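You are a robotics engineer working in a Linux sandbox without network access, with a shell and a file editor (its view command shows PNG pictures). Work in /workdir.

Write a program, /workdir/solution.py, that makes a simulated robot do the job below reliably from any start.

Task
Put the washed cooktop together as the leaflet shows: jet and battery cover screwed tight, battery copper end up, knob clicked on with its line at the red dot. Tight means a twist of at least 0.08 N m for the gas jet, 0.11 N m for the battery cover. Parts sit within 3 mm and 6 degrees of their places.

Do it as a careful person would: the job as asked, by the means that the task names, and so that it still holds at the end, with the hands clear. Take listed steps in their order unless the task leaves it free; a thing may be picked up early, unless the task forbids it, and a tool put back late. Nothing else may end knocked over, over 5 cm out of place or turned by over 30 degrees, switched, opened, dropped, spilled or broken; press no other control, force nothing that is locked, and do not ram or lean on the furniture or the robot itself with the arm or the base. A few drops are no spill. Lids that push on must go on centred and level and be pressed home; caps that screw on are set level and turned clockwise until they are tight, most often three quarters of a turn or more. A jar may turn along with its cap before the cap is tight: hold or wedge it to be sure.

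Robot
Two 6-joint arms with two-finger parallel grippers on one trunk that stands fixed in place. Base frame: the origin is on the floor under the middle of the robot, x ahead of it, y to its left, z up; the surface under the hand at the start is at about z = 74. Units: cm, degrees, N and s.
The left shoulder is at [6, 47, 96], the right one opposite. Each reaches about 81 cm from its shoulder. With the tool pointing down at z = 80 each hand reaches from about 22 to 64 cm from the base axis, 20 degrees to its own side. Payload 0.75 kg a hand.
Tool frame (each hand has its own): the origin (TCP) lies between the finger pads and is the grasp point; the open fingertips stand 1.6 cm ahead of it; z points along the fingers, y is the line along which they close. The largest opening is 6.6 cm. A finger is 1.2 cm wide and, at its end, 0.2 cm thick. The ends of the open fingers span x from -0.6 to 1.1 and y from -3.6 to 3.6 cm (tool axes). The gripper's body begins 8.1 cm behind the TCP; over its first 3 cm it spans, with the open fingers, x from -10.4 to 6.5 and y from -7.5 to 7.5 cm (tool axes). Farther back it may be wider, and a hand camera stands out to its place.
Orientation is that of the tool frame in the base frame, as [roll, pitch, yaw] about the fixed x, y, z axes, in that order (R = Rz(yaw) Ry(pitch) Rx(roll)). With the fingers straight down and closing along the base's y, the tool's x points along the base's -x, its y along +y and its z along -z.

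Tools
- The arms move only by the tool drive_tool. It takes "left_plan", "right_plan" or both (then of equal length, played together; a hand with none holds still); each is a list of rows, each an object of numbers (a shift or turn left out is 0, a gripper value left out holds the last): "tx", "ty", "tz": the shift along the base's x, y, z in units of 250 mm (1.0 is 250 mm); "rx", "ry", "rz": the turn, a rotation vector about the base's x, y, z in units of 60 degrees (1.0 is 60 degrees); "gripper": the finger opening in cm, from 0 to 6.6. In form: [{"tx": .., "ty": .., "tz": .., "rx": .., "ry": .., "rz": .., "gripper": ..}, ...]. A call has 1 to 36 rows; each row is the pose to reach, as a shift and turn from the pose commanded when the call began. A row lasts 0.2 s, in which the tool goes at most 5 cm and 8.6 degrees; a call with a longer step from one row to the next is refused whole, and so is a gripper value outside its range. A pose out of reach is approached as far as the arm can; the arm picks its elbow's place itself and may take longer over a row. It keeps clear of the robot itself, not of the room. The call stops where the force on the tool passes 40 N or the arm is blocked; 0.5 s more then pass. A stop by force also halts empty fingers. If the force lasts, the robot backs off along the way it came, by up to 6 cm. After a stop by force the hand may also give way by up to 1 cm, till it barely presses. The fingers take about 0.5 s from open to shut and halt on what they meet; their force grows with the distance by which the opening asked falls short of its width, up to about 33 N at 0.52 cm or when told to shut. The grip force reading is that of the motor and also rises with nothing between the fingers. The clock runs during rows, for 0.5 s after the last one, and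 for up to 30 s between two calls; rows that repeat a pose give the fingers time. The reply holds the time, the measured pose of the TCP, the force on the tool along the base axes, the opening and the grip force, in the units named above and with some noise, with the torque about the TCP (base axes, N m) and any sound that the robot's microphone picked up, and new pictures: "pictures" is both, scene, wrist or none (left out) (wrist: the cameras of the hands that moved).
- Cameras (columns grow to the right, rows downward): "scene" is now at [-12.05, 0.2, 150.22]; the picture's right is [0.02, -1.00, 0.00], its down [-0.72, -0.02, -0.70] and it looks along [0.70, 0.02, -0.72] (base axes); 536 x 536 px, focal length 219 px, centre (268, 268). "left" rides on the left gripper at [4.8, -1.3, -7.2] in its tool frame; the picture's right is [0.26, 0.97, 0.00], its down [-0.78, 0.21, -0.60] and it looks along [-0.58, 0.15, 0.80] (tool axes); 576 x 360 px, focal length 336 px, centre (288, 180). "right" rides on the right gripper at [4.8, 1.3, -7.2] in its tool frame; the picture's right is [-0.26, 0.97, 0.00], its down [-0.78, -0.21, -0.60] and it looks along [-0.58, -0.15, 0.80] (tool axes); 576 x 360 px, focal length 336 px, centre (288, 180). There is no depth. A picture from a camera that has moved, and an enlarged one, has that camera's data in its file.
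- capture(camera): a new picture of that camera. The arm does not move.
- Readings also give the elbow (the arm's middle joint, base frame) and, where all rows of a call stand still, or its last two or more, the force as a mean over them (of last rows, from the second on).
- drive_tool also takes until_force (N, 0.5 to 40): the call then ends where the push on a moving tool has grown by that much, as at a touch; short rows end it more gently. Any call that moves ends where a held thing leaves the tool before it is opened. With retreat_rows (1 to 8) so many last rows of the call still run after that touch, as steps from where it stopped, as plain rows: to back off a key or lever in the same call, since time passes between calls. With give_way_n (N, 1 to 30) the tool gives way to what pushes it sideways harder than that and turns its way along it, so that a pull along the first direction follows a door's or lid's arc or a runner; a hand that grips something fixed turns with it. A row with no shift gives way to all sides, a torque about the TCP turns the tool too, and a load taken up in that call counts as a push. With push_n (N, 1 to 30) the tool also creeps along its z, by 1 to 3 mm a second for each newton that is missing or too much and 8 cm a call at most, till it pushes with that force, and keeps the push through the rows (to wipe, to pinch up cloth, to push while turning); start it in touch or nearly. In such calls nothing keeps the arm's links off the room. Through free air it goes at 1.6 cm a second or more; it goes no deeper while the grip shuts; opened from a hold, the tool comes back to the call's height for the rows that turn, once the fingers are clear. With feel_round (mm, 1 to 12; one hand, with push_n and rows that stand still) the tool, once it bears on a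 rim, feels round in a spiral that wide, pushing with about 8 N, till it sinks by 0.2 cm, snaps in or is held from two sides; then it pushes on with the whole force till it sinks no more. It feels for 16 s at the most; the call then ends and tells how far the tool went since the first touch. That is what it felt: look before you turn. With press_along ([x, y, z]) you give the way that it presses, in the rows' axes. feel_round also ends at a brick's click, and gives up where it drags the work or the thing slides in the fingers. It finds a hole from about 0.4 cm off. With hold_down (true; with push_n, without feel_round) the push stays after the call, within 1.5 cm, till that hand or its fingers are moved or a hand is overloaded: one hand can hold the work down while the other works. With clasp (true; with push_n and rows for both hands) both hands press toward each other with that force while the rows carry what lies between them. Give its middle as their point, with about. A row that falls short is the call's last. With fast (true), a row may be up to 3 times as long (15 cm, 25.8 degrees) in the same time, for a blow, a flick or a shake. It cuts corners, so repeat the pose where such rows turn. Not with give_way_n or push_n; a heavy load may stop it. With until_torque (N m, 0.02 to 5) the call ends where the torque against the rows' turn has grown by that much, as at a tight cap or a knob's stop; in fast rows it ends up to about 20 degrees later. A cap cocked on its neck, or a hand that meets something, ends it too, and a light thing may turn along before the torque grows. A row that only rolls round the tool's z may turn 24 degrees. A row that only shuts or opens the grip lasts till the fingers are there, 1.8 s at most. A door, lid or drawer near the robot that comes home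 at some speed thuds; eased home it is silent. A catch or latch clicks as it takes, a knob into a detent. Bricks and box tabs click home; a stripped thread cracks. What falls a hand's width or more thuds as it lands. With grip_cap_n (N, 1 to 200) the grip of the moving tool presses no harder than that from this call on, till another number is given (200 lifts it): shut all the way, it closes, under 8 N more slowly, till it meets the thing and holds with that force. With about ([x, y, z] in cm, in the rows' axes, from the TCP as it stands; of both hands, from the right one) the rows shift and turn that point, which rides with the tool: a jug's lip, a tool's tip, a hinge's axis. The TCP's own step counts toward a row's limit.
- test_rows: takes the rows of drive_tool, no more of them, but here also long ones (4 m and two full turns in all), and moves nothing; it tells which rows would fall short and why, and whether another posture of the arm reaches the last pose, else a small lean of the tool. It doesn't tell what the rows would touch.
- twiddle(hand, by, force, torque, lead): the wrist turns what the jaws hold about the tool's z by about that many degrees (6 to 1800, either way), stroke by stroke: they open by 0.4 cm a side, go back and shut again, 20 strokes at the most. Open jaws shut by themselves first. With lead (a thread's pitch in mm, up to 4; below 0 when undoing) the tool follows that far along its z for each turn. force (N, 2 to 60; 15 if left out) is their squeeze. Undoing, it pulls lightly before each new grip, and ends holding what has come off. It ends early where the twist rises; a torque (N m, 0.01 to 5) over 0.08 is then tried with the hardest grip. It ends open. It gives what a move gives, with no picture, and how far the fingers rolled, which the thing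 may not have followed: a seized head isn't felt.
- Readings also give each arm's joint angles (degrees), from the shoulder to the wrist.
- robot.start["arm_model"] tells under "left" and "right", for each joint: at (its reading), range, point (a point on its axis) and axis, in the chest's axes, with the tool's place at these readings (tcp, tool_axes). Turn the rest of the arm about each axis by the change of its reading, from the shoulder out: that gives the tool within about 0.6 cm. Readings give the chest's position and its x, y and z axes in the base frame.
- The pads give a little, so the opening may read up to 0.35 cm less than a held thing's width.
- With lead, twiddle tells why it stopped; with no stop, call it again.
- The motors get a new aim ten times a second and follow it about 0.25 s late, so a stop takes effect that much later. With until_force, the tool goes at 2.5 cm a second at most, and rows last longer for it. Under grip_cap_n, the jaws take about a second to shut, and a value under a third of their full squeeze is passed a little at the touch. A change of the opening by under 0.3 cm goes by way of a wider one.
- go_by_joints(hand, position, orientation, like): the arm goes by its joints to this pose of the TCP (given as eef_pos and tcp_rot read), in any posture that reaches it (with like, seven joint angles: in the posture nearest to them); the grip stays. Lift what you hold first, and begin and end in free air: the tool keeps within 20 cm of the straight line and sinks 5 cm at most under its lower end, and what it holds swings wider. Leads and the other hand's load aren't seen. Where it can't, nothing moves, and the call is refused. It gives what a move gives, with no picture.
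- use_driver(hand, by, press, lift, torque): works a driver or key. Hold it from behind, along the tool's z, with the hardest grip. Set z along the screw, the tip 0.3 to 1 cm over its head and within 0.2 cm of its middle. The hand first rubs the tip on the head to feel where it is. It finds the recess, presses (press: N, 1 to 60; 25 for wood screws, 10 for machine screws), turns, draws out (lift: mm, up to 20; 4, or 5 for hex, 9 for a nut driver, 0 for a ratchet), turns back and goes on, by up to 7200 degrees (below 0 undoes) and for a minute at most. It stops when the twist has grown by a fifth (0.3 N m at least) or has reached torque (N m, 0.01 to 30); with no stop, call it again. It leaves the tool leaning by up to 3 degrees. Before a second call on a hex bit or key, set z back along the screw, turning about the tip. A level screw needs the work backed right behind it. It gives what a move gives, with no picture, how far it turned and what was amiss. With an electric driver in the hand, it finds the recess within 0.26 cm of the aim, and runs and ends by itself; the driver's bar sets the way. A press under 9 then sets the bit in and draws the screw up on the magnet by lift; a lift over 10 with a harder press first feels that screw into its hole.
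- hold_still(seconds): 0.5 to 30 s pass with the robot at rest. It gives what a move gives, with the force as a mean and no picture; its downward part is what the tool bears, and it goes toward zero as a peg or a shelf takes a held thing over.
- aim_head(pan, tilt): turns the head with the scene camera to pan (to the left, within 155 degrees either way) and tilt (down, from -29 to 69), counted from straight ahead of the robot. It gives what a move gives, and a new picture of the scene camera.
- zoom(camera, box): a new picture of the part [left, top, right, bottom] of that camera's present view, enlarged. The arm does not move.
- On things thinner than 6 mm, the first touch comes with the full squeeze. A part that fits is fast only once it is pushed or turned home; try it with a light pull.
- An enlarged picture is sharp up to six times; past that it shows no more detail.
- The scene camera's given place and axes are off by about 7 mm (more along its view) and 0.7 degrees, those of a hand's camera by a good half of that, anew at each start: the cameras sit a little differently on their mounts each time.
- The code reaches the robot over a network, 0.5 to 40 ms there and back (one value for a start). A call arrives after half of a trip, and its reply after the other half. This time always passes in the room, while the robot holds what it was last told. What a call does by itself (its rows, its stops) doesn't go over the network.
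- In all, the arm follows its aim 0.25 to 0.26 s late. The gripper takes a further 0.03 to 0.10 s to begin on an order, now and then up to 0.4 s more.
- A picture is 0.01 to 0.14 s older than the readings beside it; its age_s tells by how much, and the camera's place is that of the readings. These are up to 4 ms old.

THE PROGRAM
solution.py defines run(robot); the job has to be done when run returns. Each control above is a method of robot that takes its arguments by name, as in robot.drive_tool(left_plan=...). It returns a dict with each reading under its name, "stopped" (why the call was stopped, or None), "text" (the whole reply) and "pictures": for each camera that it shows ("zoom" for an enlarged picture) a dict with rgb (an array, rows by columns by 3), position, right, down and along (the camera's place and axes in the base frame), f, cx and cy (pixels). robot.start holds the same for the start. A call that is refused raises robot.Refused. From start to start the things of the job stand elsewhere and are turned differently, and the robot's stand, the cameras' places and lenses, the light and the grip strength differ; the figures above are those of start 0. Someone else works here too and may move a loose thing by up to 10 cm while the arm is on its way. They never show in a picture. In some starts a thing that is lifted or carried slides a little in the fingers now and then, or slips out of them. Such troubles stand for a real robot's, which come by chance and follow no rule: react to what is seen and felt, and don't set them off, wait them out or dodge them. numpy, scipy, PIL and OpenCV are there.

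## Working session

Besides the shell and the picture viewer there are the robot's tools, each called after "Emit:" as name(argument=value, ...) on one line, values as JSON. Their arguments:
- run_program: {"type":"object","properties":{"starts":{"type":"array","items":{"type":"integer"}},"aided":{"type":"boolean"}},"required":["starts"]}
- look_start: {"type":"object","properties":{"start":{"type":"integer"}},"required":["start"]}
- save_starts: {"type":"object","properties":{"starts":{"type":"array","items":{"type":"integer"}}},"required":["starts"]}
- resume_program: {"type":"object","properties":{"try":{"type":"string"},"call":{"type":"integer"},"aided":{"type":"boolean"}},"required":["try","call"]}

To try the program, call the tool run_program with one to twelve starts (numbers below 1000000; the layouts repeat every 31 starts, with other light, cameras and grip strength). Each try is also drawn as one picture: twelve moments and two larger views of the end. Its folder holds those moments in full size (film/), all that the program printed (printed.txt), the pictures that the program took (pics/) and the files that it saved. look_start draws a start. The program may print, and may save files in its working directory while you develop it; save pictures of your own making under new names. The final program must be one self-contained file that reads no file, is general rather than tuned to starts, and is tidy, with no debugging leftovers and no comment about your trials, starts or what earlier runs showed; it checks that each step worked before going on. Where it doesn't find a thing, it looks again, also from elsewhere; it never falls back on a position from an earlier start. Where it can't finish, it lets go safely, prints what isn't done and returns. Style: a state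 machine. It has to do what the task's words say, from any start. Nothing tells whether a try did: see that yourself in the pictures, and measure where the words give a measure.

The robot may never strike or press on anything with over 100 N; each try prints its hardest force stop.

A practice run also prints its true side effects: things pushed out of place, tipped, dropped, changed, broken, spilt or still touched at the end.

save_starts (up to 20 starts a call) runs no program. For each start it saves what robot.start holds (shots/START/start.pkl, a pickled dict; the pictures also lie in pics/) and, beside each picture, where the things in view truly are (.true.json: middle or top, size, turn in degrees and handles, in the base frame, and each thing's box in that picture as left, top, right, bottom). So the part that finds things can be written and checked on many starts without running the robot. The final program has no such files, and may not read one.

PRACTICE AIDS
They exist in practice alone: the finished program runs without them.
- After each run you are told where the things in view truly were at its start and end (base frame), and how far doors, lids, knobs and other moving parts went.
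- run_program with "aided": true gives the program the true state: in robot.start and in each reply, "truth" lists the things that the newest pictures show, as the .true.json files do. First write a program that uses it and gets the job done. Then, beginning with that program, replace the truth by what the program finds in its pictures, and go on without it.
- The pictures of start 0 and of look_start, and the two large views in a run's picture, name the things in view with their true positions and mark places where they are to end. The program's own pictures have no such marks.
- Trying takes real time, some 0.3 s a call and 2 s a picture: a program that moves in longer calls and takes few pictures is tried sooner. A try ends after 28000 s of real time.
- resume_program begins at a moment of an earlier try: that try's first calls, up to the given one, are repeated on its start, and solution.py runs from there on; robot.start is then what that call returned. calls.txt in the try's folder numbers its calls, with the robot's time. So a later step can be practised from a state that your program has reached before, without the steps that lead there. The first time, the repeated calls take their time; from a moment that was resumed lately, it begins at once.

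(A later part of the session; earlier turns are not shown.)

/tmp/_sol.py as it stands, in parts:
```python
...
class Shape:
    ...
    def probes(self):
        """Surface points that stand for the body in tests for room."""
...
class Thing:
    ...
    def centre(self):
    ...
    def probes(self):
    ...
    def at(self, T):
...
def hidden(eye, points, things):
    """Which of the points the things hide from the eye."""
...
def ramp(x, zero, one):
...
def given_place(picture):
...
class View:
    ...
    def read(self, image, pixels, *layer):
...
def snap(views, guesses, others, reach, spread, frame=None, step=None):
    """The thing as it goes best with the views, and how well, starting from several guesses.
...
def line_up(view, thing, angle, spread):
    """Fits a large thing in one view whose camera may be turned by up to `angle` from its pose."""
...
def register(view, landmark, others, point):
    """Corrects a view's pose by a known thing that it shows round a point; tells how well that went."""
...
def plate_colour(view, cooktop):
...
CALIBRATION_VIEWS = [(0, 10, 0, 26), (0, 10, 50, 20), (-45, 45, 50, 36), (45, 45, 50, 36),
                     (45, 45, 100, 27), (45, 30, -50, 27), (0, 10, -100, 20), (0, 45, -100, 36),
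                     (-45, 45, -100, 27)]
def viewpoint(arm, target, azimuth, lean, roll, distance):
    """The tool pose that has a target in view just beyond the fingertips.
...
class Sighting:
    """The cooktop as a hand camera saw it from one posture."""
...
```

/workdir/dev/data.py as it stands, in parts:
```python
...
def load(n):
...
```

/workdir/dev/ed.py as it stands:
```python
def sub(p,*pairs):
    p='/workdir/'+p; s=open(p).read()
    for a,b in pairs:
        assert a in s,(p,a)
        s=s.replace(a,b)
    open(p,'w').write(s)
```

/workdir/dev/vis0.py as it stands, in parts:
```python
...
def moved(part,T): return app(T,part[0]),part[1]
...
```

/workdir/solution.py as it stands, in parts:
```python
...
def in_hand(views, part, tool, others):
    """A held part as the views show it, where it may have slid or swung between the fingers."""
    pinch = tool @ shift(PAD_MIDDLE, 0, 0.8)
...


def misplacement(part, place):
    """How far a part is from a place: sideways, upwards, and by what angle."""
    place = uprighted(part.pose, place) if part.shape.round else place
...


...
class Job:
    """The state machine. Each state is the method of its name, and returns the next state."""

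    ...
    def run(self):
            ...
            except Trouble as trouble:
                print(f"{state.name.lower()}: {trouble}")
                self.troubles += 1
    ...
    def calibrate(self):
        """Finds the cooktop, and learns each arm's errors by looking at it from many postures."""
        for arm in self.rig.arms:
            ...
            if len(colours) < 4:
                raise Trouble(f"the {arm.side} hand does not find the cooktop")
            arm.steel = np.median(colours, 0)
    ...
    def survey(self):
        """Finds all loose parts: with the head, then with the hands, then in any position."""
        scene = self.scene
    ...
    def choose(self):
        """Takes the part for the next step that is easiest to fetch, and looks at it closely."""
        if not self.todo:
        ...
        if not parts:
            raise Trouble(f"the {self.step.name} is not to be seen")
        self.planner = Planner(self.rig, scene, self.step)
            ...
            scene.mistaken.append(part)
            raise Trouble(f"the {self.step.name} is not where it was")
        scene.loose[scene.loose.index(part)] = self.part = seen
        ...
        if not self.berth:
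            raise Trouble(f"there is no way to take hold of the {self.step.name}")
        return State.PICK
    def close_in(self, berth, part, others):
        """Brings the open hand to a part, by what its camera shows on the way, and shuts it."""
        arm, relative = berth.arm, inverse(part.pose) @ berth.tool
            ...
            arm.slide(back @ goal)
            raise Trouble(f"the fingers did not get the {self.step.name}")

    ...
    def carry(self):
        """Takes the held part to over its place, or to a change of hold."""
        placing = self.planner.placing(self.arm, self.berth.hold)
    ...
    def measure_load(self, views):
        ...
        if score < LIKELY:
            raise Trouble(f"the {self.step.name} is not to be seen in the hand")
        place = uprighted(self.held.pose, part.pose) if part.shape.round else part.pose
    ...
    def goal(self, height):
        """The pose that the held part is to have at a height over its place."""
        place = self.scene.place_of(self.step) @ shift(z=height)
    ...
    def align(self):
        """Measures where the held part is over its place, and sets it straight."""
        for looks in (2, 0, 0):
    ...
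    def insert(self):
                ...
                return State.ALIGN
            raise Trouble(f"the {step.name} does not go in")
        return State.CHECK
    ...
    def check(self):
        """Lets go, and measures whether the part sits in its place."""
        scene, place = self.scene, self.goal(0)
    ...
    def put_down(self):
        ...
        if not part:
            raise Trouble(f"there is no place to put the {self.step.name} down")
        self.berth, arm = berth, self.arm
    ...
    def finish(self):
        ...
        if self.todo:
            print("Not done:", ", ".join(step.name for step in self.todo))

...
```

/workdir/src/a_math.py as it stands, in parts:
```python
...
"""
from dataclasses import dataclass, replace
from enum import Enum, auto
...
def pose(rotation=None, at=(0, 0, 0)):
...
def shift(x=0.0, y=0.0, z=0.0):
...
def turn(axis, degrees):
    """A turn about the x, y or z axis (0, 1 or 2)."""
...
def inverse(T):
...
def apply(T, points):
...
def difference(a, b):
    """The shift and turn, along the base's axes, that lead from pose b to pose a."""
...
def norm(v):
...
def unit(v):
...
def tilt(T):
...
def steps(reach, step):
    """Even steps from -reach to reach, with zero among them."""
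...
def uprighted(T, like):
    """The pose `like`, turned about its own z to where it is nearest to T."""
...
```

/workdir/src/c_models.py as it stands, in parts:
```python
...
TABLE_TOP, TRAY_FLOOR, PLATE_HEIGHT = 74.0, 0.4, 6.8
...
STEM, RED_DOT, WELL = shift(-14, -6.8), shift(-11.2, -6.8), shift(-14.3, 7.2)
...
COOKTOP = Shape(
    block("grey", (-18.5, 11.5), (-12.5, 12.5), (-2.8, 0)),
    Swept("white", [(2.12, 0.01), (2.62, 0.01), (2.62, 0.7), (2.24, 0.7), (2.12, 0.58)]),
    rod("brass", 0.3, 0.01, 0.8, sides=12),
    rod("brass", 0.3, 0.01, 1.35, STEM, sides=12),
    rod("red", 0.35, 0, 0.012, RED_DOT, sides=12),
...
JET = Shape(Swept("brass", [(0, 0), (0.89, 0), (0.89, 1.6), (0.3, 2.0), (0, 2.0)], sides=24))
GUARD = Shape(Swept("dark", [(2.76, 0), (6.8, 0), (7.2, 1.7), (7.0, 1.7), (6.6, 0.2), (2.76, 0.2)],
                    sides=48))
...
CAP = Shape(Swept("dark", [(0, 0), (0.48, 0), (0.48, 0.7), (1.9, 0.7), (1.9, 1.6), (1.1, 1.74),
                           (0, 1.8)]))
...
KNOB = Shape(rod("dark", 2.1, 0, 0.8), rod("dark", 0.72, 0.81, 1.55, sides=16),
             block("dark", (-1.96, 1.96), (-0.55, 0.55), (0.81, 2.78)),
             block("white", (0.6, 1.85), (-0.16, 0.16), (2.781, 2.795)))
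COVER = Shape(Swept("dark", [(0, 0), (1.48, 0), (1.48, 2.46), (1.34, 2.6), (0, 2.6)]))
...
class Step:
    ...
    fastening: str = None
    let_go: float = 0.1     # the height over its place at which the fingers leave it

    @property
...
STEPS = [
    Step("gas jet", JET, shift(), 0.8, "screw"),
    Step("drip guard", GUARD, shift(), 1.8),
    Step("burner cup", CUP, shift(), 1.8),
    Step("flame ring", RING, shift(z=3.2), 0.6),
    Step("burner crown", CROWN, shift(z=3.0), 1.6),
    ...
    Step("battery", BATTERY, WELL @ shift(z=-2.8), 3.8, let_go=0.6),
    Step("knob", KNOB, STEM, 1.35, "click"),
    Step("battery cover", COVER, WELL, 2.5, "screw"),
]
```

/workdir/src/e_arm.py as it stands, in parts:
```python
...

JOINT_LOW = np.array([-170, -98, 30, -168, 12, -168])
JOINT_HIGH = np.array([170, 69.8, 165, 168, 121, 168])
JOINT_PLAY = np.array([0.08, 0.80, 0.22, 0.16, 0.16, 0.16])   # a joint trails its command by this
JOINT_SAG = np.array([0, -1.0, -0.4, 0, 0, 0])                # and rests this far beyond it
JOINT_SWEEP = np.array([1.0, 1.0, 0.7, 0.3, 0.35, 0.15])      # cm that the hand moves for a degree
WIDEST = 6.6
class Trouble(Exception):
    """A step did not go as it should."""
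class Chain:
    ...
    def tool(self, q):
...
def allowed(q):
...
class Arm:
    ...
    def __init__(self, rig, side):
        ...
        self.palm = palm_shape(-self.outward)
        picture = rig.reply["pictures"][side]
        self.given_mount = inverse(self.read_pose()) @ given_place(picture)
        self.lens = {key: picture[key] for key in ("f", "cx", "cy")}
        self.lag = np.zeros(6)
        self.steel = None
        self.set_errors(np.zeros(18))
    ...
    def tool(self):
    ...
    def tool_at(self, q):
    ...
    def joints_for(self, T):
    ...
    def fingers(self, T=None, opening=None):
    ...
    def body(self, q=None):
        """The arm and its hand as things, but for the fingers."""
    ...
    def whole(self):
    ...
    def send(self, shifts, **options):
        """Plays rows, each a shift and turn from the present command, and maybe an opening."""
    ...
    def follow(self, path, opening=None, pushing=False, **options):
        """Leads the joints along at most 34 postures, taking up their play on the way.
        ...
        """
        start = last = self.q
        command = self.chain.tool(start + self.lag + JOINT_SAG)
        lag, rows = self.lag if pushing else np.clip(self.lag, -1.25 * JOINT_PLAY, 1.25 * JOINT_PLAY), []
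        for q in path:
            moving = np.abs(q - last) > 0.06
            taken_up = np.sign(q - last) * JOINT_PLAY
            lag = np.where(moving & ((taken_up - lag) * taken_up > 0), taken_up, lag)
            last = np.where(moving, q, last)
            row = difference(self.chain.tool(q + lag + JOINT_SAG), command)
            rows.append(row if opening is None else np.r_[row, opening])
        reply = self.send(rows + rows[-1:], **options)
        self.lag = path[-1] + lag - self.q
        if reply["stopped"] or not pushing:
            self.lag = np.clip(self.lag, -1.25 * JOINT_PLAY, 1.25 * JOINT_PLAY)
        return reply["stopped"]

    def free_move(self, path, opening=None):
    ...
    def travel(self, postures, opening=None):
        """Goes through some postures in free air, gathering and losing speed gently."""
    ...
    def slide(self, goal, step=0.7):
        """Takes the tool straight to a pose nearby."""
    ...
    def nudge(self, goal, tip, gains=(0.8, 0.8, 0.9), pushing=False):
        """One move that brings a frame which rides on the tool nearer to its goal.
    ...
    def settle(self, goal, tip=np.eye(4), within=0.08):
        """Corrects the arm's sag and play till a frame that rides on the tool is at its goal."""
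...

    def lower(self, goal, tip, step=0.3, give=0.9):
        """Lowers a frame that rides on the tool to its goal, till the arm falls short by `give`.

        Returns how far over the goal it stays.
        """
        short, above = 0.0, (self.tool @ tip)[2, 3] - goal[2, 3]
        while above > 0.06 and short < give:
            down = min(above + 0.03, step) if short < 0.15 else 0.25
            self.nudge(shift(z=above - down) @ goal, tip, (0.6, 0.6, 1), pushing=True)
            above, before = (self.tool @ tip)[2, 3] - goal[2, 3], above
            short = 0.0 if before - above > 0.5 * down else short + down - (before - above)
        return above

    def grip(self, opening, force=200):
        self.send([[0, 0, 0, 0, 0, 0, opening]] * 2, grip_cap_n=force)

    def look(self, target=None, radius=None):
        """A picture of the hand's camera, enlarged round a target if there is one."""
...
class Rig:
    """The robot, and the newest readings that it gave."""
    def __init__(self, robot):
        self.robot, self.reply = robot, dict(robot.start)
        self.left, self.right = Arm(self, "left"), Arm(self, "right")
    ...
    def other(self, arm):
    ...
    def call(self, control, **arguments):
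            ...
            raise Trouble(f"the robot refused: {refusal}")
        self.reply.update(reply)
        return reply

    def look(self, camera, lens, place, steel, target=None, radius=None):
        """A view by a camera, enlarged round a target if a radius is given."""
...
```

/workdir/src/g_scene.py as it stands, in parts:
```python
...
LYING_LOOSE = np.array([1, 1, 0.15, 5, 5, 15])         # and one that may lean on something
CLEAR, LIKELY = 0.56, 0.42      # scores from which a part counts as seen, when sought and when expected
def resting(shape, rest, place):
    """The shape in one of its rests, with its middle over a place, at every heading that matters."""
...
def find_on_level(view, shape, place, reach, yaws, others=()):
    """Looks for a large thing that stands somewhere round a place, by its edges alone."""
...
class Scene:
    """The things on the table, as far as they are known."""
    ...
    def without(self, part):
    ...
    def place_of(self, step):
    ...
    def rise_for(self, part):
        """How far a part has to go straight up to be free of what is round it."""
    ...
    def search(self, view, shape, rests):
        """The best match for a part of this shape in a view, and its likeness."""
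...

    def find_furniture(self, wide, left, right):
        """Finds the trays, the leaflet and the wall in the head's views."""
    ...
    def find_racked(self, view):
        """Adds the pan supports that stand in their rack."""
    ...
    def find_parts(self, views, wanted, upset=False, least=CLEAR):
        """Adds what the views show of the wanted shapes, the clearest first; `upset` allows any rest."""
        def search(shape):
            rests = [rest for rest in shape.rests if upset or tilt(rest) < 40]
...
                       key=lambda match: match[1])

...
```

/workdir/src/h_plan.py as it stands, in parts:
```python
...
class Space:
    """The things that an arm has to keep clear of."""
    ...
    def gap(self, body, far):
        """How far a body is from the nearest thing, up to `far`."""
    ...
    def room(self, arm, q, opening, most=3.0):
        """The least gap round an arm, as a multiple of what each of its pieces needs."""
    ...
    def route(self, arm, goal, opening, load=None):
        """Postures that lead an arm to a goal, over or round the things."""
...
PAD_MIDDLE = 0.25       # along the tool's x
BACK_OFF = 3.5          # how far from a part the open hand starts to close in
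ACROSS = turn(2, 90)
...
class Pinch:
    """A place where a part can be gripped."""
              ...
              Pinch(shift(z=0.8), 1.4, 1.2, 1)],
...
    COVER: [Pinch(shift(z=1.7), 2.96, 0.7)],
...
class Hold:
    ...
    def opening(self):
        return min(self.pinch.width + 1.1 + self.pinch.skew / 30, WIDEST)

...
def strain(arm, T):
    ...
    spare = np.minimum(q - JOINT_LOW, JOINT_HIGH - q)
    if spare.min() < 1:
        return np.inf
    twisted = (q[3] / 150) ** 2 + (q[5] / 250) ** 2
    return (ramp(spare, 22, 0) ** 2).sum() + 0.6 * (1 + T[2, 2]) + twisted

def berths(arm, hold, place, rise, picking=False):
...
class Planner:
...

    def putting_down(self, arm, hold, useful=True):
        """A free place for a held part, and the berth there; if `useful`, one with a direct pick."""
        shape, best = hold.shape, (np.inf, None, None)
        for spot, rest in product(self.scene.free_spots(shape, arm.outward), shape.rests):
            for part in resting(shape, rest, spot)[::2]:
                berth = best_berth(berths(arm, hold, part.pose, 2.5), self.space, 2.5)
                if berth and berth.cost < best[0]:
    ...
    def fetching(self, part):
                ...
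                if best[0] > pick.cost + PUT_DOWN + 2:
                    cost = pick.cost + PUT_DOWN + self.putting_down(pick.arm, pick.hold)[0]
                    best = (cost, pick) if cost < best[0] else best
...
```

```bash
cd /workdir && cat > src/i_job.py <<'E'


# ---------------------------------------------------------------- looking from a hand

def vantage(arm, thing, others, views):
    """A posture from which an arm sees a thing well, and from another side than some views do."""
    points, ranked = thing.probes[::len(thing.probes) // 40 + 1], []
    rays = [unit(thing.centre - view.eye) for view in views]
    for way in product((-60, -30, 0, 30, 60), (-25, -10, 5, 20, 35, 50), (0, -60, 60), (19, 25, 31)):
        T = viewpoint(arm, thing.centre, *way)
        cost = strain(arm, T)
        if cost < np.inf:
            q, eye = arm.joints_for(T), (T @ arm.mount)[:3, 3]
            apart = min([norm(np.cross(ray, unit(thing.centre - eye))) for ray in rays], default=0)
            trip = norm((q - arm.q) * JOINT_SWEEP)
            steep = max(unit(eye - thing.centre)[2] - 0.5, 0) if views else 0
            ranked.append((0.2 * cost + way[3] / 90 + trip / 300 + steep - min(apart, 0.8), q, eye))
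    fixed, moving, best = Space([thing, *others]), Space(arm.rig.other(arm).whole()), (np.inf, None)
    for cost, q, eye in sorted(ranked, key=lambda entry: entry[0]):
        if cost < best[0]:
            cost += 1.5 * hidden(eye, points, others + moving.things).mean()
        if cost < best[0]:
            bodies = arm.fingers(arm.tool_at(q)) + arm.body(q)[:2]
            if all(fixed.gap(body, 3) > 2.5 and moving.gap(body, 6) > 5.5 for body in bodies):
                best = (cost, q)
    return best[1]


def in_hand(views, part, tool, others):
    """A held part as the views show it, where it may have slid or swung between the fingers."""
    pinch = tool @ shift(PAD_MIDDLE, 0, 0.8)
    spread = (0.4, 0.15, 0.4, 4, 8, 3)
    found, score = snap(views, [part], others, (0.4, 0.2, 0.4), spread, pinch, 0.2)
    if score < CLEAR:
        swung = [part.at(pinch @ turn(1, angle) @ inverse(pinch) @ part.pose) for angle in steps(48, 6)]
        second = snap(views, swung, others, (1.5, 0.25, 1.5), spread, pinch, 0.25)
        return second if second[1] > score + 0.02 else (found, score)
    return found, score


def misplacement(part, place):
    """How far a part is from a place: sideways, upwards, and by what angle."""
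    place = uprighted(part.pose, place) if part.shape.round else place
    error = difference(part.pose, place)
    return norm(error[:2]), error[2], norm(error[3:])


# ---------------------------------------------------------------- the job

PATIENCE = 9        # how many troubles one step may have


class State(Enum):
    CALIBRATE = auto()
    SURVEY = auto()
    CHOOSE = auto()
    PICK = auto()
    CARRY = auto()
    HAND_OVER = auto()
    PUT_DOWN = auto()
    ALIGN = auto()
    INSERT = auto()
    CLICK = auto()
    START_THREAD = auto()
    TIGHTEN = auto()
    CHECK = auto()
    RECOVER = auto()
    FINISH = auto()


class Job:
    """The state machine. Each state is the method of its name, and returns the next state."""

    def __init__(self, robot):
        self.rig = Rig(robot)
        picture = robot.start["pictures"]["scene"]
        self.head, self.head_steel = given_place(picture), None
        self.head_lens = {key: picture[key] for key in ("f", "cx", "cy")}
        self.scene, self.planner, self.meeting = None, None, None
        self.todo = list(STEPS)
        self.part = None        # the part of the present step, where it stands
        self.berth = None       # the arm, hold and pose of the grasp in progress
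        self.load = None        # the held part, in the tool's frame
        self.seated = False     # whether the part is on its seat, so that it is not to be lifted
        self.fast = False       # whether it has clicked, or has been turned tight
        self.troubles = 0

    def run(self):
        state = State.CALIBRATE
        while state:
            try:
                state = getattr(self, state.name.lower())()
            except Trouble as trouble:
                print(f"{state.name.lower()}: {trouble}")
                self.troubles += 1
                state = State.RECOVER if self.troubles < PATIENCE + 4 else None
        if self.todo:
            print("Not done:", ", ".join(step.name for step in self.todo))

    @property
    def step(self):
        return self.todo[0]

    @property
    def arm(self):
        return self.berth.arm

    @property
    def free_arm(self):
        return self.rig.other(self.arm)

    @property
    def held(self):
        return self.load.at(self.arm.tool @ self.load.pose)

    @property
    def gripping(self):
        return abs(self.arm.opening + 0.1 - self.berth.hold.pinch.width) < 0.5

    def goal(self, height):
        """The pose that the held part is to have at a height over its place."""
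        place = self.scene.place_of(self.step) @ shift(z=height)
        return uprighted(self.held.pose, place) if self.step.shape.round else place

    # ------------------------------------------------------------ moving

    def go(self, arm, q, opening=None):
        carrying = self.load and arm is self.arm
        things = self.scene.things + self.rig.other(arm).whole()
        things += [self.held] if self.load and not carrying else []
        width = max(arm.opening, opening or 0)
        arm.travel(Space(things).route(arm, q, width, self.load if carrying else None), opening)

    def park(self, *arms):
        for arm in arms:
            if np.abs(arm.q - arm.parked).max() > 4:
                self.go(arm, arm.parked)

    def close_in(self, berth, part, others):
        """Brings the open hand to a part, by what its camera shows on the way, and shuts it."""
        arm, relative = berth.arm, inverse(part.pose) @ berth.tool
        back = pose(at=berth.away * BACK_OFF)
        self.go(arm, arm.joints_for(back @ berth.tool), berth.hold.opening)
        arm.settle(back @ berth.tool, within=0.3)
        seen, score = snap([arm.look()], [part], others, (0.5, 0.5, 0), (0.3, 0.3, 0.05, 1, 1, 2))
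        if score < LIKELY:
            raise Trouble(f"the {self.step.name} is not where it was")
        goal = (uprighted(part.pose, seen.pose) if part.shape.round else seen.pose) @ relative
        try:
            arm.settle(pose(at=berth.away * 1.8) @ goal, within=0.2)
            arm.settle(goal, within=0.1)
            arm.grip(0)
            if abs(arm.opening + 0.1 - berth.hold.pinch.width) > 0.45:
                raise Trouble(f"the fingers did not get the {self.step.name}")
        except Trouble:
            arm.grip(berth.hold.opening)
            arm.slide(back @ goal)
            raise

    def release(self):
        """Opens the hand and backs away; the part stays where it is."""
        arm, self.part = self.arm, self.held
        arm.follow([arm.q])
        arm.grip(self.berth.hold.opening)
        self.load = None
        arm.slide(pose(at=self.berth.away * (BACK_OFF + 0.5)) @ arm.tool)

    # ------------------------------------------------------------ looking

    def head_view(self, target, radius):
        return self.rig.look("scene", self.head_lens, lambda: self.head, self.head_steel, target, radius)

    def watch(self, arm, thing, views, radius):
        """Adds a view of a thing by a free hand, which goes to where it sees well, if it can."""
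        q = vantage(arm, thing, self.scene.without(thing), views)
        if q is not None:
            self.go(arm, q)
            views.append(arm.look(thing.centre, radius))

    def second_looks(self, part, count):
        """Views of a part by both hands, set right by the cooktop; the free one moves `count` times."""
        radius, views = part.shape.radius + 3, [self.arm.look()]
        for _ in range(count):
            self.watch(self.free_arm, part, views, radius)
        if len(views) < 2:
            views.append(self.free_arm.look(part.centre, radius))
        for view in views:
            register(view, self.scene.cooktop, self.scene.fitted + [part], part.centre)
        return views

    def measure_load(self, views):
        """Learns from some views how the part sits in the hand."""
        part, score = in_hand(views, self.held, self.arm.tool, self.scene.things)
        if score < LIKELY:
            self.load = self.load if self.gripping and self.step.shape is not GUARD else None
            raise Trouble(f"the {self.step.name} is not to be seen in the hand")
        place = uprighted(self.held.pose, part.pose) if part.shape.round else part.pose
        self.load = part.at(inverse(self.arm.tool) @ place)
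        self.berth = replace(self.berth, hold=replace(self.berth.hold, tool=inverse(self.load.pose)))

    def missing(self):
        shapes = [step.shape for step in self.todo]
        for part in self.scene.loose:
            if part.shape in shapes:
                shapes.remove(part.shape)
        return shapes

    # ------------------------------------------------------------ states

    def calibrate(self):
        """Finds the cooktop, and learns each arm's errors by looking at it from many postures."""
        for arm in self.rig.arms:
            arm.travel([arm.parked])
        view = self.head_view(np.array([48, -2, 81]), 26)
        fit = find_on_level(view, COOKTOP, shift(50, 0, TABLE_TOP + PLATE_HEIGHT), (16, 14), steps(9, 3))
        self.scene, sightings = Scene(fit.pose), []
        raised = np.array([0, -7, 0, 0, 0, 0])
        for arm in self.rig.arms:
            colours = []
            for way in CALIBRATION_VIEWS:
                q = arm.joints_for(viewpoint(arm, apply(self.scene.cooktop.pose, [-6, 0, 0]), *way))
                if not allowed(q):
                    continue
                arm.travel([arm.q + raised, q + raised, q])
                seen = arm.look()
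                found = line_up(seen, self.scene.cooktop, 10 if len(colours) < 3 else 5, (3, 3, 3, 5, 5, 5))
                if found.agreement > 0.6:
                    weights = np.linalg.cholesky(found.information + 1e-6 * np.eye(6)).T
                    sightings.append(Sighting(arm, arm.q, inverse(seen.place) @ found.pose, weights))
                    colours.append(plate_colour(seen, found.pose))
                    self.scene = Scene(calibrate(self.rig.arms, sightings, fit.pose)[0])
            arm.travel([arm.q + raised, arm.parked])
            if len(colours) < 4:
                raise Trouble(f"the {arm.side} hand does not find the cooktop")
            arm.steel = np.median(colours, 0)
        found = line_up(view, self.scene.cooktop, 2.5, np.ones(6))
        self.head = self.scene.cooktop.pose @ inverse(found.pose) @ self.head
        self.head_steel = plate_colour(view, found.pose)
        return State.SURVEY

    def survey(self):
        """Finds all loose parts: with the head, then with the hands, then in any position."""
        scene = self.scene
        self.park(*self.rig.arms)
        wide, *views = [self.head_view(apply(scene.cooktop.pose, (x, y, -6)), radius) for x, y, radius in
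                        ((5, 0, 70), (-4, 34, 28), (-7, -35, 24), (14, -34, 24), (0, 0, 26))]
        scene.loose = []
        scene.find_cooktop(views[3])
        scene.find_furniture(wide, *views[:2])
        scene.find_racked(views[1])
        scene.find_parts(views, self.missing())
        groups = [views]
        for (x, y), arm in product(((-6, 24), (-6, 42), (12, 42), (12, 24)), self.rig.arms[::-1]):
            if self.missing():
                spot = Thing(GUARD, scene.cooktop.pose @ shift(x, y * arm.outward, 3 - PLATE_HEIGHT))
                looks = [wide]
                self.watch(arm, spot, looks, None)
                groups.append(looks[1:])
                scene.find_parts(looks[1:], self.missing())
        for least, views in product((CLEAR, LIKELY), groups):
            scene.find_parts(views, self.missing(), True, least)
        return State.CHOOSE

    def choose(self):
        """Takes the part for the next step that is easiest to fetch, and looks at it closely."""
        if not self.todo:
            return State.FINISH
        scene, self.seated, self.fast = self.scene, False, False
        parts = [part for part in scene.loose if part.shape is self.step.shape]
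        if not parts:
            raise Trouble(f"the {self.step.name} is not to be seen")
        self.planner = Planner(self.rig, scene, self.step)
        part = min(parts, key=lambda part: self.planner.fetching(part)[0]) if parts[1:] else parts[0]
        arm, views = self.rig.left if part.centre[1] > 0 else self.rig.right, []
        self.park(self.rig.other(arm))
        for _ in range(2):
            self.watch(arm, part, views, part.shape.radius + 3)
        self.part, score = scene.look_closer(views or [self.head_view(part.centre, 12)], part)
        if score < LIKELY:
            scene.mistaken.append(part)
            raise Trouble(f"the {self.step.name} is not where it was")
        scene.loose[scene.loose.index(part)] = self.part
        berth = self.planner.fetching(self.part)[1]
        if not berth:
            raise Trouble(f"there is no way to take hold of the {self.step.name}")
        self.berth = berth
        return State.PICK

    def pick(self):
        self.park(self.free_arm)
        self.close_in(self.berth, self.part, self.scene.without(self.part))
        self.scene.loose.remove(self.part)
        self.load = Thing(self.part.shape, inverse(self.berth.hold.tool))
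        self.arm.slide(shift(z=self.scene.rise_for(self.part) + 0.5) @ self.arm.tool, 0.5)
        return State.CARRY

    def carry(self):
        """Takes the held part to over its place, or to a change of hold."""
        placing = self.planner.placing(self.arm, self.berth.hold)
        if not placing or placing.cost > self.planner.endings[0].cost + HAND_OVER + 1.5:
            self.meeting = self.planner.passing([replace(self.berth, cost=0)])
            if self.meeting and (not placing or self.meeting.cost < placing.cost):
                return State.HAND_OVER
        if not placing:
            return State.PUT_DOWN
        self.berth = placing
        self.park(self.free_arm)
        over = shift(z=self.step.hover - self.step.let_go) @ placing.tool
        self.go(self.arm, self.arm.joints_for(shift(z=1.8) @ over))
        self.arm.settle(shift(z=0.6) @ over, within=0.3)
        return State.ALIGN

    def hand_over(self):
        """Passes the held part to the other hand."""
        giving, taking = self.meeting.giving, self.meeting.taking
        self.park(taking.arm)
        self.go(giving.arm, giving.arm.joints_for(giving.tool))
        giving.arm.settle(giving.tool, within=0.3)
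        self.go(taking.arm, taking.arm.joints_for(taking.tool @ shift(z=-8)), taking.hold.opening)
        self.measure_load([arm.look() for arm in self.rig.arms])
        part, planned = self.held, taking.tool @ inverse(taking.hold.tool)
        place = uprighted(planned, part.pose) if part.shape.round else part.pose
        taking = replace(taking, tool=place @ taking.hold.tool)
        self.close_in(taking, part, [])
        giving.arm.grip(giving.hold.opening)
        self.berth, self.load = taking, Thing(part.shape, inverse(taking.hold.tool))
        giving.arm.slide(giving.arm.tool @ shift(z=-6))
        return State.CARRY

    def put_down(self):
        """Sets the held part down in a free place, to take it anew or to leave it there."""
        _, part, berth = self.planner.putting_down(self.arm, self.berth.hold)
        if not part:
            _, part, berth = self.planner.putting_down(self.arm, self.berth.hold, useful=False)
        if not part:
            raise Trouble(f"there is no place to put the {self.step.name} down")
        self.berth, arm = berth, self.arm
        self.park(self.free_arm)
        self.go(arm, arm.joints_for(shift(z=3) @ berth.tool))
        self.measure_load([arm.look()])
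        place = uprighted(self.held.pose, part.pose) if part.shape.round else part.pose
        arm.settle(shift(z=1.5) @ place, self.load.pose, 0.2)
        arm.lower(shift(z=-0.1) @ place, self.load.pose, give=0.6)
        self.release()
        self.scene.loose.append(self.part)
        return State.CHOOSE if self.troubles < PATIENCE else State.FINISH

    def align(self):
        """Measures where the held part is over its place, and sets it straight."""
        for looks in (2, 0, 0):
            self.measure_load(self.second_looks(self.held, looks))
            aside, _, angle = misplacement(self.held, self.goal(0))
            q = self.arm.joints_for(self.goal(self.step.let_go) @ self.berth.hold.tool)
            if not allowed(q) or self.planner.space.room(self.arm, q, self.berth.hold.opening) < 0.4:
                raise Trouble(f"the {self.step.name} has shifted in the hand")
            self.arm.settle(self.goal(self.step.hover), self.load.pose, 0.08)
            if aside < 0.4 and angle < 3:
                break
        return State.INSERT

    def insert(self):
        """Lowers the held part on to its seat."""
        step, arm = self.step, self.arm
        if arm.lower(self.goal(step.let_go), self.load.pose, step.entry - step.let_go) > step.slack:
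            raise Trouble(f"the {step.name} does not go in")
        self.seated = True
        return {None: State.CHECK, "click": State.CLICK, "screw": State.START_THREAD}[step.fastening]

    def click(self):
        """Presses the part down till it is heard to snap on."""
        for _ in range(8):
            if "snap" in self.rig.sounds:
                break
            self.arm.nudge(shift(z=self.held.pose[2, 3] - self.goal(0)[2, 3] - 0.3) @ self.goal(0),
                           self.load.pose, (0.3, 0.3, 1), pushing=True)
        self.fast = "snap" in self.rig.sounds
        self.rig.sounds.clear()
        return State.CHECK

    def start_thread(self):
        """Presses the part lightly on its thread and gives it a first turn."""
        arm = self.arm
        arm.lower(self.goal(-0.5), self.load.pose, give=0.6)
        self.park(self.free_arm)
        arm.swing(self.held.pose[:3, 3], arm.tool, 0, -self.berth.stroke, pushing=True,
                  until_torque=self.step.twist)
        return State.CHECK

    def tighten(self):
        """Turns the part clockwise, stroke by stroke, till its twist stops the hand twice running."""
        step, part = self.step, self.part
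        berth = self.berth = self.planner.endings[0]
        arm, axis, stops = berth.arm, self.scene.place_of(step)[:3, 3], 0
        start = shift(z=-step.let_go / 2) @ berth.tool
        self.park(self.free_arm)
        self.scene.fitted.append(part)
        try:
            self.go(arm, arm.joints_for(pose(at=berth.away * BACK_OFF) @ start), berth.hold.opening)
        finally:
            self.scene.fitted.remove(part)
        arm.settle(pose(at=berth.away * 1.8) @ start, within=0.2)
        self.load = Thing(part.shape, inverse(berth.hold.tool))
        for _ in range(int(step.turns * 360 / berth.stroke) + 3):
            arm.settle(start, within=0.15)
            arm.grip(0)
            if not self.gripping:
                raise Trouble(f"the fingers did not get the {step.name}")
            stopped = arm.swing(axis, start, 0, -berth.stroke, until_torque=step.twist)
            stops = stops + 1 if stopped else 0
            if stops == 2:
                self.fast = True
                return State.CHECK
            arm.follow([arm.q])
            arm.grip(berth.hold.opening)
            arm.swing(axis, start, difference(arm.tool, start)[5], 0)
        raise Trouble(f"the {step.name} does not get tight")

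    def check(self):
        """Lets go, and measures whether the part sits in its place."""
        scene, step = self.scene, self.step
        if self.load:
            self.release()
        left, place = self.part, scene.place_of(step)
        place = uprighted(left.pose, place) if step.shape.round else place
        highest = step.let_go + 0.25 if step.fastening == "screw" and not self.fast else 0.2
        for looks in (0, 2):
            part, score = snap(self.second_looks(left, looks), [left, left.at(place)], scene.things,
                               (0.3, 0.3, 0.6), (0.3, 0.3, 0.4, 4, 4, 4), step=0.15)
            aside, above, angle = misplacement(part, place)
            if score > LIKELY and aside < 0.25 and above < highest and angle < 5:
                break
        else:
            self.seated = False
            raise Trouble(f"the {step.name} does not sit right") if score < LIKELY else self.retake(part)
        self.part = part
        if step.fastening == "screw" and not self.fast:
            return State.TIGHTEN
        if step.fastening and not self.fast:
            raise self.retake(part)
        scene.fitted.append(part)
        self.todo.pop(0)
        self.troubles, self.seated = 0, False
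        return State.CHOOSE

    def retake(self, part):
        self.scene.loose.append(part)
        self.seated = None
        return Trouble(f"the {self.step.name} does not sit right")

    def recover(self):
        """Goes on after a trouble, by where the part of the present step is."""
        giving_up = self.troubles >= PATIENCE
        if self.seated and not giving_up:
            return State.CHECK
        if self.load and self.seated:
            self.release()
        if self.load and self.gripping:
            self.arm.slide(shift(z=self.step.hover - self.step.let_go) @ self.arm.tool, 0.4)
            return State.PUT_DOWN if giving_up or self.troubles == 5 else State.CARRY
        self.load = None
        if giving_up:
            return State.FINISH
        if self.seated is None:
            return State.CHOOSE
        return State.CALIBRATE if self.head_steel is None else State.SURVEY

    def finish(self):
        """Takes both hands clear."""
        self.park(*self.rig.arms)


def run(robot):
    Job(robot).run()
E
python - <<'E'
exec(open('/workdir/dev/ed.py').read())
sub('src/c_models.py',
('''    let_go: float = 0.1     # the height over its place at which the fingers leave it
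''','''    let_go: float = 0.1     # the height over its place down to which the fingers lower it
    slack: float = 0.3      # how much higher it may stick
    twist: float = 0.0      # the torque (N m) at which the hand stops screwing it on
    turns: float = 0.0      # the most turns that its thread can have
'''),
('Step("gas jet", JET, shift(), 0.8, "screw"),','Step("gas jet", JET, shift(), 0.8, "screw", let_go=0.3, twist=0.16, turns=4.5),'),
('Step("knob", KNOB, STEM, 1.35, "click"),','Step("knob", KNOB, STEM, 1.35, "click", slack=0.5),'),
('Step("battery cover", COVER, WELL, 2.5, "screw"),','Step("battery cover", COVER, WELL, 2.3, "screw", let_go=0.5, twist=0.2, turns=4.5),'))
sub('src/e_arm.py',
('JOINT_LOW = np.array([-170, -98, 30, -168, 12, -168])','JOINT_LOW = np.array([-170, -98, 28, -168, 6, -168])'),
('JOINT_HIGH = np.array([170, 69.8,','JOINT_HIGH = np.array([170, 70.1,'),
('        self.lag = np.zeros(6)\n','        self.sag, self.lag = JOINT_SAG, np.zeros(6)\n'),
('''        start = last = self.q
        command = self.chain.tool(start + self.lag + JOINT_SAG)
        lag, rows = self.lag if pushing else np.clip(self.lag, -1.25 * JOINT_PLAY, 1.25 * JOINT_PLAY), []
        for q in path:
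            moving = np.abs(q - last) > 0.06
            taken_up = np.sign(q - last) * JOINT_PLAY
            lag = np.where(moving & ((taken_up - lag) * taken_up > 0), taken_up, lag)
            last = np.where(moving, q, last)
            row = difference(self.chain.tool(q + lag + JOINT_SAG), command)
            rows.append(row if opening is None else np.r_[row, opening])
        reply = self.send(rows + rows[-1:], **options)
        self.lag = path[-1] + lag - self.q
        if reply["stopped"] or not pushing:
            self.lag = np.clip(self.lag, -1.25 * JOINT_PLAY, 1.25 * JOINT_PLAY)
        return reply["stopped"]
''','''        last, stretch, rows = self.q, np.zeros(6), []
        command = self.chain.tool(last + self.lag + self.sag)
        lag = self.lag if pushing else np.clip(self.lag, -1.25 * JOINT_PLAY, 1.25 * JOINT_PLAY)
        for q in path:
            move = np.where(np.abs(q - last) > 0.06, q - last, 0)
            taken_up = np.sign(move) * JOINT_PLAY
            lag = np.where((taken_up - lag) * taken_up > 0, taken_up, lag)
            last, stretch = last + move, move + stretch * (move * stretch >= 0)
            row = difference(self.chain.tool(q + lag + self.sag), command)
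            rows.append(row if opening is None else np.r_[row, opening])
        reply = self.send(rows + rows[-1:], **options)
        if reply["stopped"]:
            self.sag, self.lag = JOINT_SAG, -JOINT_SAG
            return reply["stopped"]
        short, way = path[-1] - self.q, np.sign(stretch)
        ahead, slid = short + lag + self.sag, (stretch - short) * way > 0.1
        self.sag = np.where(slid, ahead - way * JOINT_PLAY, self.sag)
        self.sag = np.clip(self.sag, JOINT_SAG - 0.7 * JOINT_PLAY, JOINT_SAG + 0.7 * JOINT_PLAY)
        self.lag = ahead - self.sag
        return None
'''),
('''    def lower(self, goal, tip, step=0.3, give=0.9):
        """Lowers a frame that rides on the tool to its goal, till the arm falls short by `give`.

        Returns how far over the goal it stays.
        """
        short, above = 0.0, (self.tool @ tip)[2, 3] - goal[2, 3]
        while above > 0.06 and short < give:
            down = min(above + 0.03, step) if short < 0.15 else 0.25
            self.nudge(shift(z=above - down) @ goal, tip, (0.6, 0.6, 1), pushing=True)
            above, before = (self.tool @ tip)[2, 3] - goal[2, 3], above
            short = 0.0 if before - above > 0.5 * down else short + down - (before - above)
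        return above
''','''    def lower(self, goal, tip, mouth=0.0, give=0.9):
        """Lowers a frame that rides on the tool to its goal, till the arm falls short by `give`.

        It stops to centre just over the height `mouth`. Returns how far over the goal it stays.
        """
        short, pauses, error = 0.0, 0, difference(self.tool @ tip, goal)
        while error[2] > 0.06 and short < give:
            above = error[2]
            down = min(above + 0.03, 0.3) if short < 0.15 else 0.25
            if mouth and 0 < above - mouth < 0.45 and norm(error[:2]) > 0.07 and pauses < 4:
                down, pauses = 0, pauses + 1
            self.nudge(shift(z=above - down) @ goal, tip, (0.7, 0.7, 1), pushing=True)
            error = difference(self.tool @ tip, goal)
            if down:
                short = 0.0 if above - error[2] > 0.5 * down else short + down - (above - error[2])
        return error[2]

    def swing(self, point, start, first, last, **options):
        """Turns a tool pose about the upright through a point, from one angle to another."""
        axis, count = pose(at=point), int(abs(last - first) / 6) + 1
        return self.follow([self.joints_for(axis @ turn(2, angle) @ inverse(axis) @ start)
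                            for angle in np.linspace(first, last, count + 1)[1:]], **options)
'''),
('''    def grip(self, opening, force=200):
        self.send([[0, 0, 0, 0, 0, 0, opening]] * 2, grip_cap_n=force)''','''    def grip(self, opening):
        self.send([[0, 0, 0, 0, 0, 0, opening]] * 2)'''),
('self.robot, self.reply = robot, dict(robot.start)','self.robot, self.reply, self.sounds = robot, dict(robot.start), []'),
('''        self.reply.update(reply)
''','''        self.reply.update(reply)
        self.sounds += re.findall(r"\\w+", " ".join(re.findall(r"heard: (.*)", reply["text"])))
'''))
sub('src/a_math.py',('from dataclasses import','import re\nfrom dataclasses import'))
sub('src/h_plan.py',
('''    KNOB: [Pinch(shift(z=2.3), 1.15, 0.95, skew=30), Pinch(shift(z=2.1) @ ACROSS, 3.9, 0.6, 0.8),
           Pinch(shift(z=0.4), 4.2, 1.1, 1.5)],''','''    KNOB: [Pinch(shift(z=2.3), 1.15, 0.95, skew=15), Pinch(shift(z=2.35), 1.15, 1.1, 0.7, skew=60),
           *[Pinch(shift(x, 0, 2.35), 1.15, 1.1, 1.2, skew=30) for x in (-1, 1)],
           Pinch(shift(z=2.1) @ ACROSS, 3.9, 0.6, 0.8), Pinch(shift(z=0.4), 4.2, 1.1, 1.5)],'''),
('self.pinch.skew / 30, WIDEST','self.pinch.skew / 24, WIDEST'),
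('    if spare.min() < 1:\n        return np.inf\n','    if spare.min() < 0.4:\n        return np.inf\n'),
('return (ramp(spare, 22, 0) ** 2).sum() + 0.6','return (ramp(spare, 22, 0) ** 2 + ramp(spare, 2.5, 0)).sum() + 0.6'),
('''    def putting_down(self, arm, hold, useful=True):''','''    def putting_down(self, arm, hold, useful=True, taken=None):'''),
('''        shape, best = hold.shape, (np.inf, None, None)
''','''        shape, best, space = hold.shape, (np.inf, None, None), Space(self.scene.without(taken))
'''),
('berths(arm, hold, part.pose, 2.5), self.space, 2.5)','berths(arm, hold, part.pose, 2.5), space, 2.5)'),
('self.putting_down(pick.arm, pick.hold)[0]','self.putting_down(pick.arm, pick.hold, taken=part)[0]'))
sub('src/g_scene.py',
('''    def find_furniture(self''','''    def look_closer(self, views, part):
        """A part as close views show it, and how well; if need be, in another rest than was thought."""
        shape, others = part.shape, self.without(part)
        floor = np.r_[part.centre[:2], self.floor(part.centre)]
        best = snap(views, [part], others, (1, 1, 0), LYING_LOOSE)
        for rest in shape.rests:
            if best[1] < CLEAR - 0.05 or shape in (CAP, KNOB) and tilt(rest) < 40:
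                match = snap(views, resting(shape, rest, floor), others, (1, 1, 0), LYING_LOOSE)
                best = max(best, match, key=lambda match: match[1])
        return best

    def find_cooktop(self, view):
        """Follows the cooktop, with what is fitted to it, if it has been moved."""
        old = self.cooktop.pose
        fit = find_on_level(view, COOKTOP, old, (11, 11), steps(9, 3), self.fitted)
        if fit.agreement > 0.6 and norm(difference(fit.pose, old) / (1, 1, 1, 4, 4, 4)) > 0.4:
            self.cooktop = self.cooktop.at(fit.pose)
            self.fitted = [part.at(fit.pose @ inverse(old) @ part.pose) for part in self.fitted]

    def find_furniture(self'''),
('''            return max((self.search(view, shape, rests) for view in views),
                       key=lambda match: match[1])''','''            return max((self.search(view, shape, rests) for view in views),
                       key=lambda match: match[1], default=(None, 0))'''))
E
grep -n "stopped" runs/017_start4/printed.txt | head -2; grep -n "until_torque\|torque" runs/0*/calls.txt | head -3
```

```text
2:carry: the right arm was stopped: stopped in row 8 (right hand): the held thing left the tool; the commanded pose is now the measured one
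3:click: the right arm was stopped: stopped in row 2 (right hand): the force on the tool passed its limit at 48 N (the readings are from after the stop); the commanded pose is now the measured one
```

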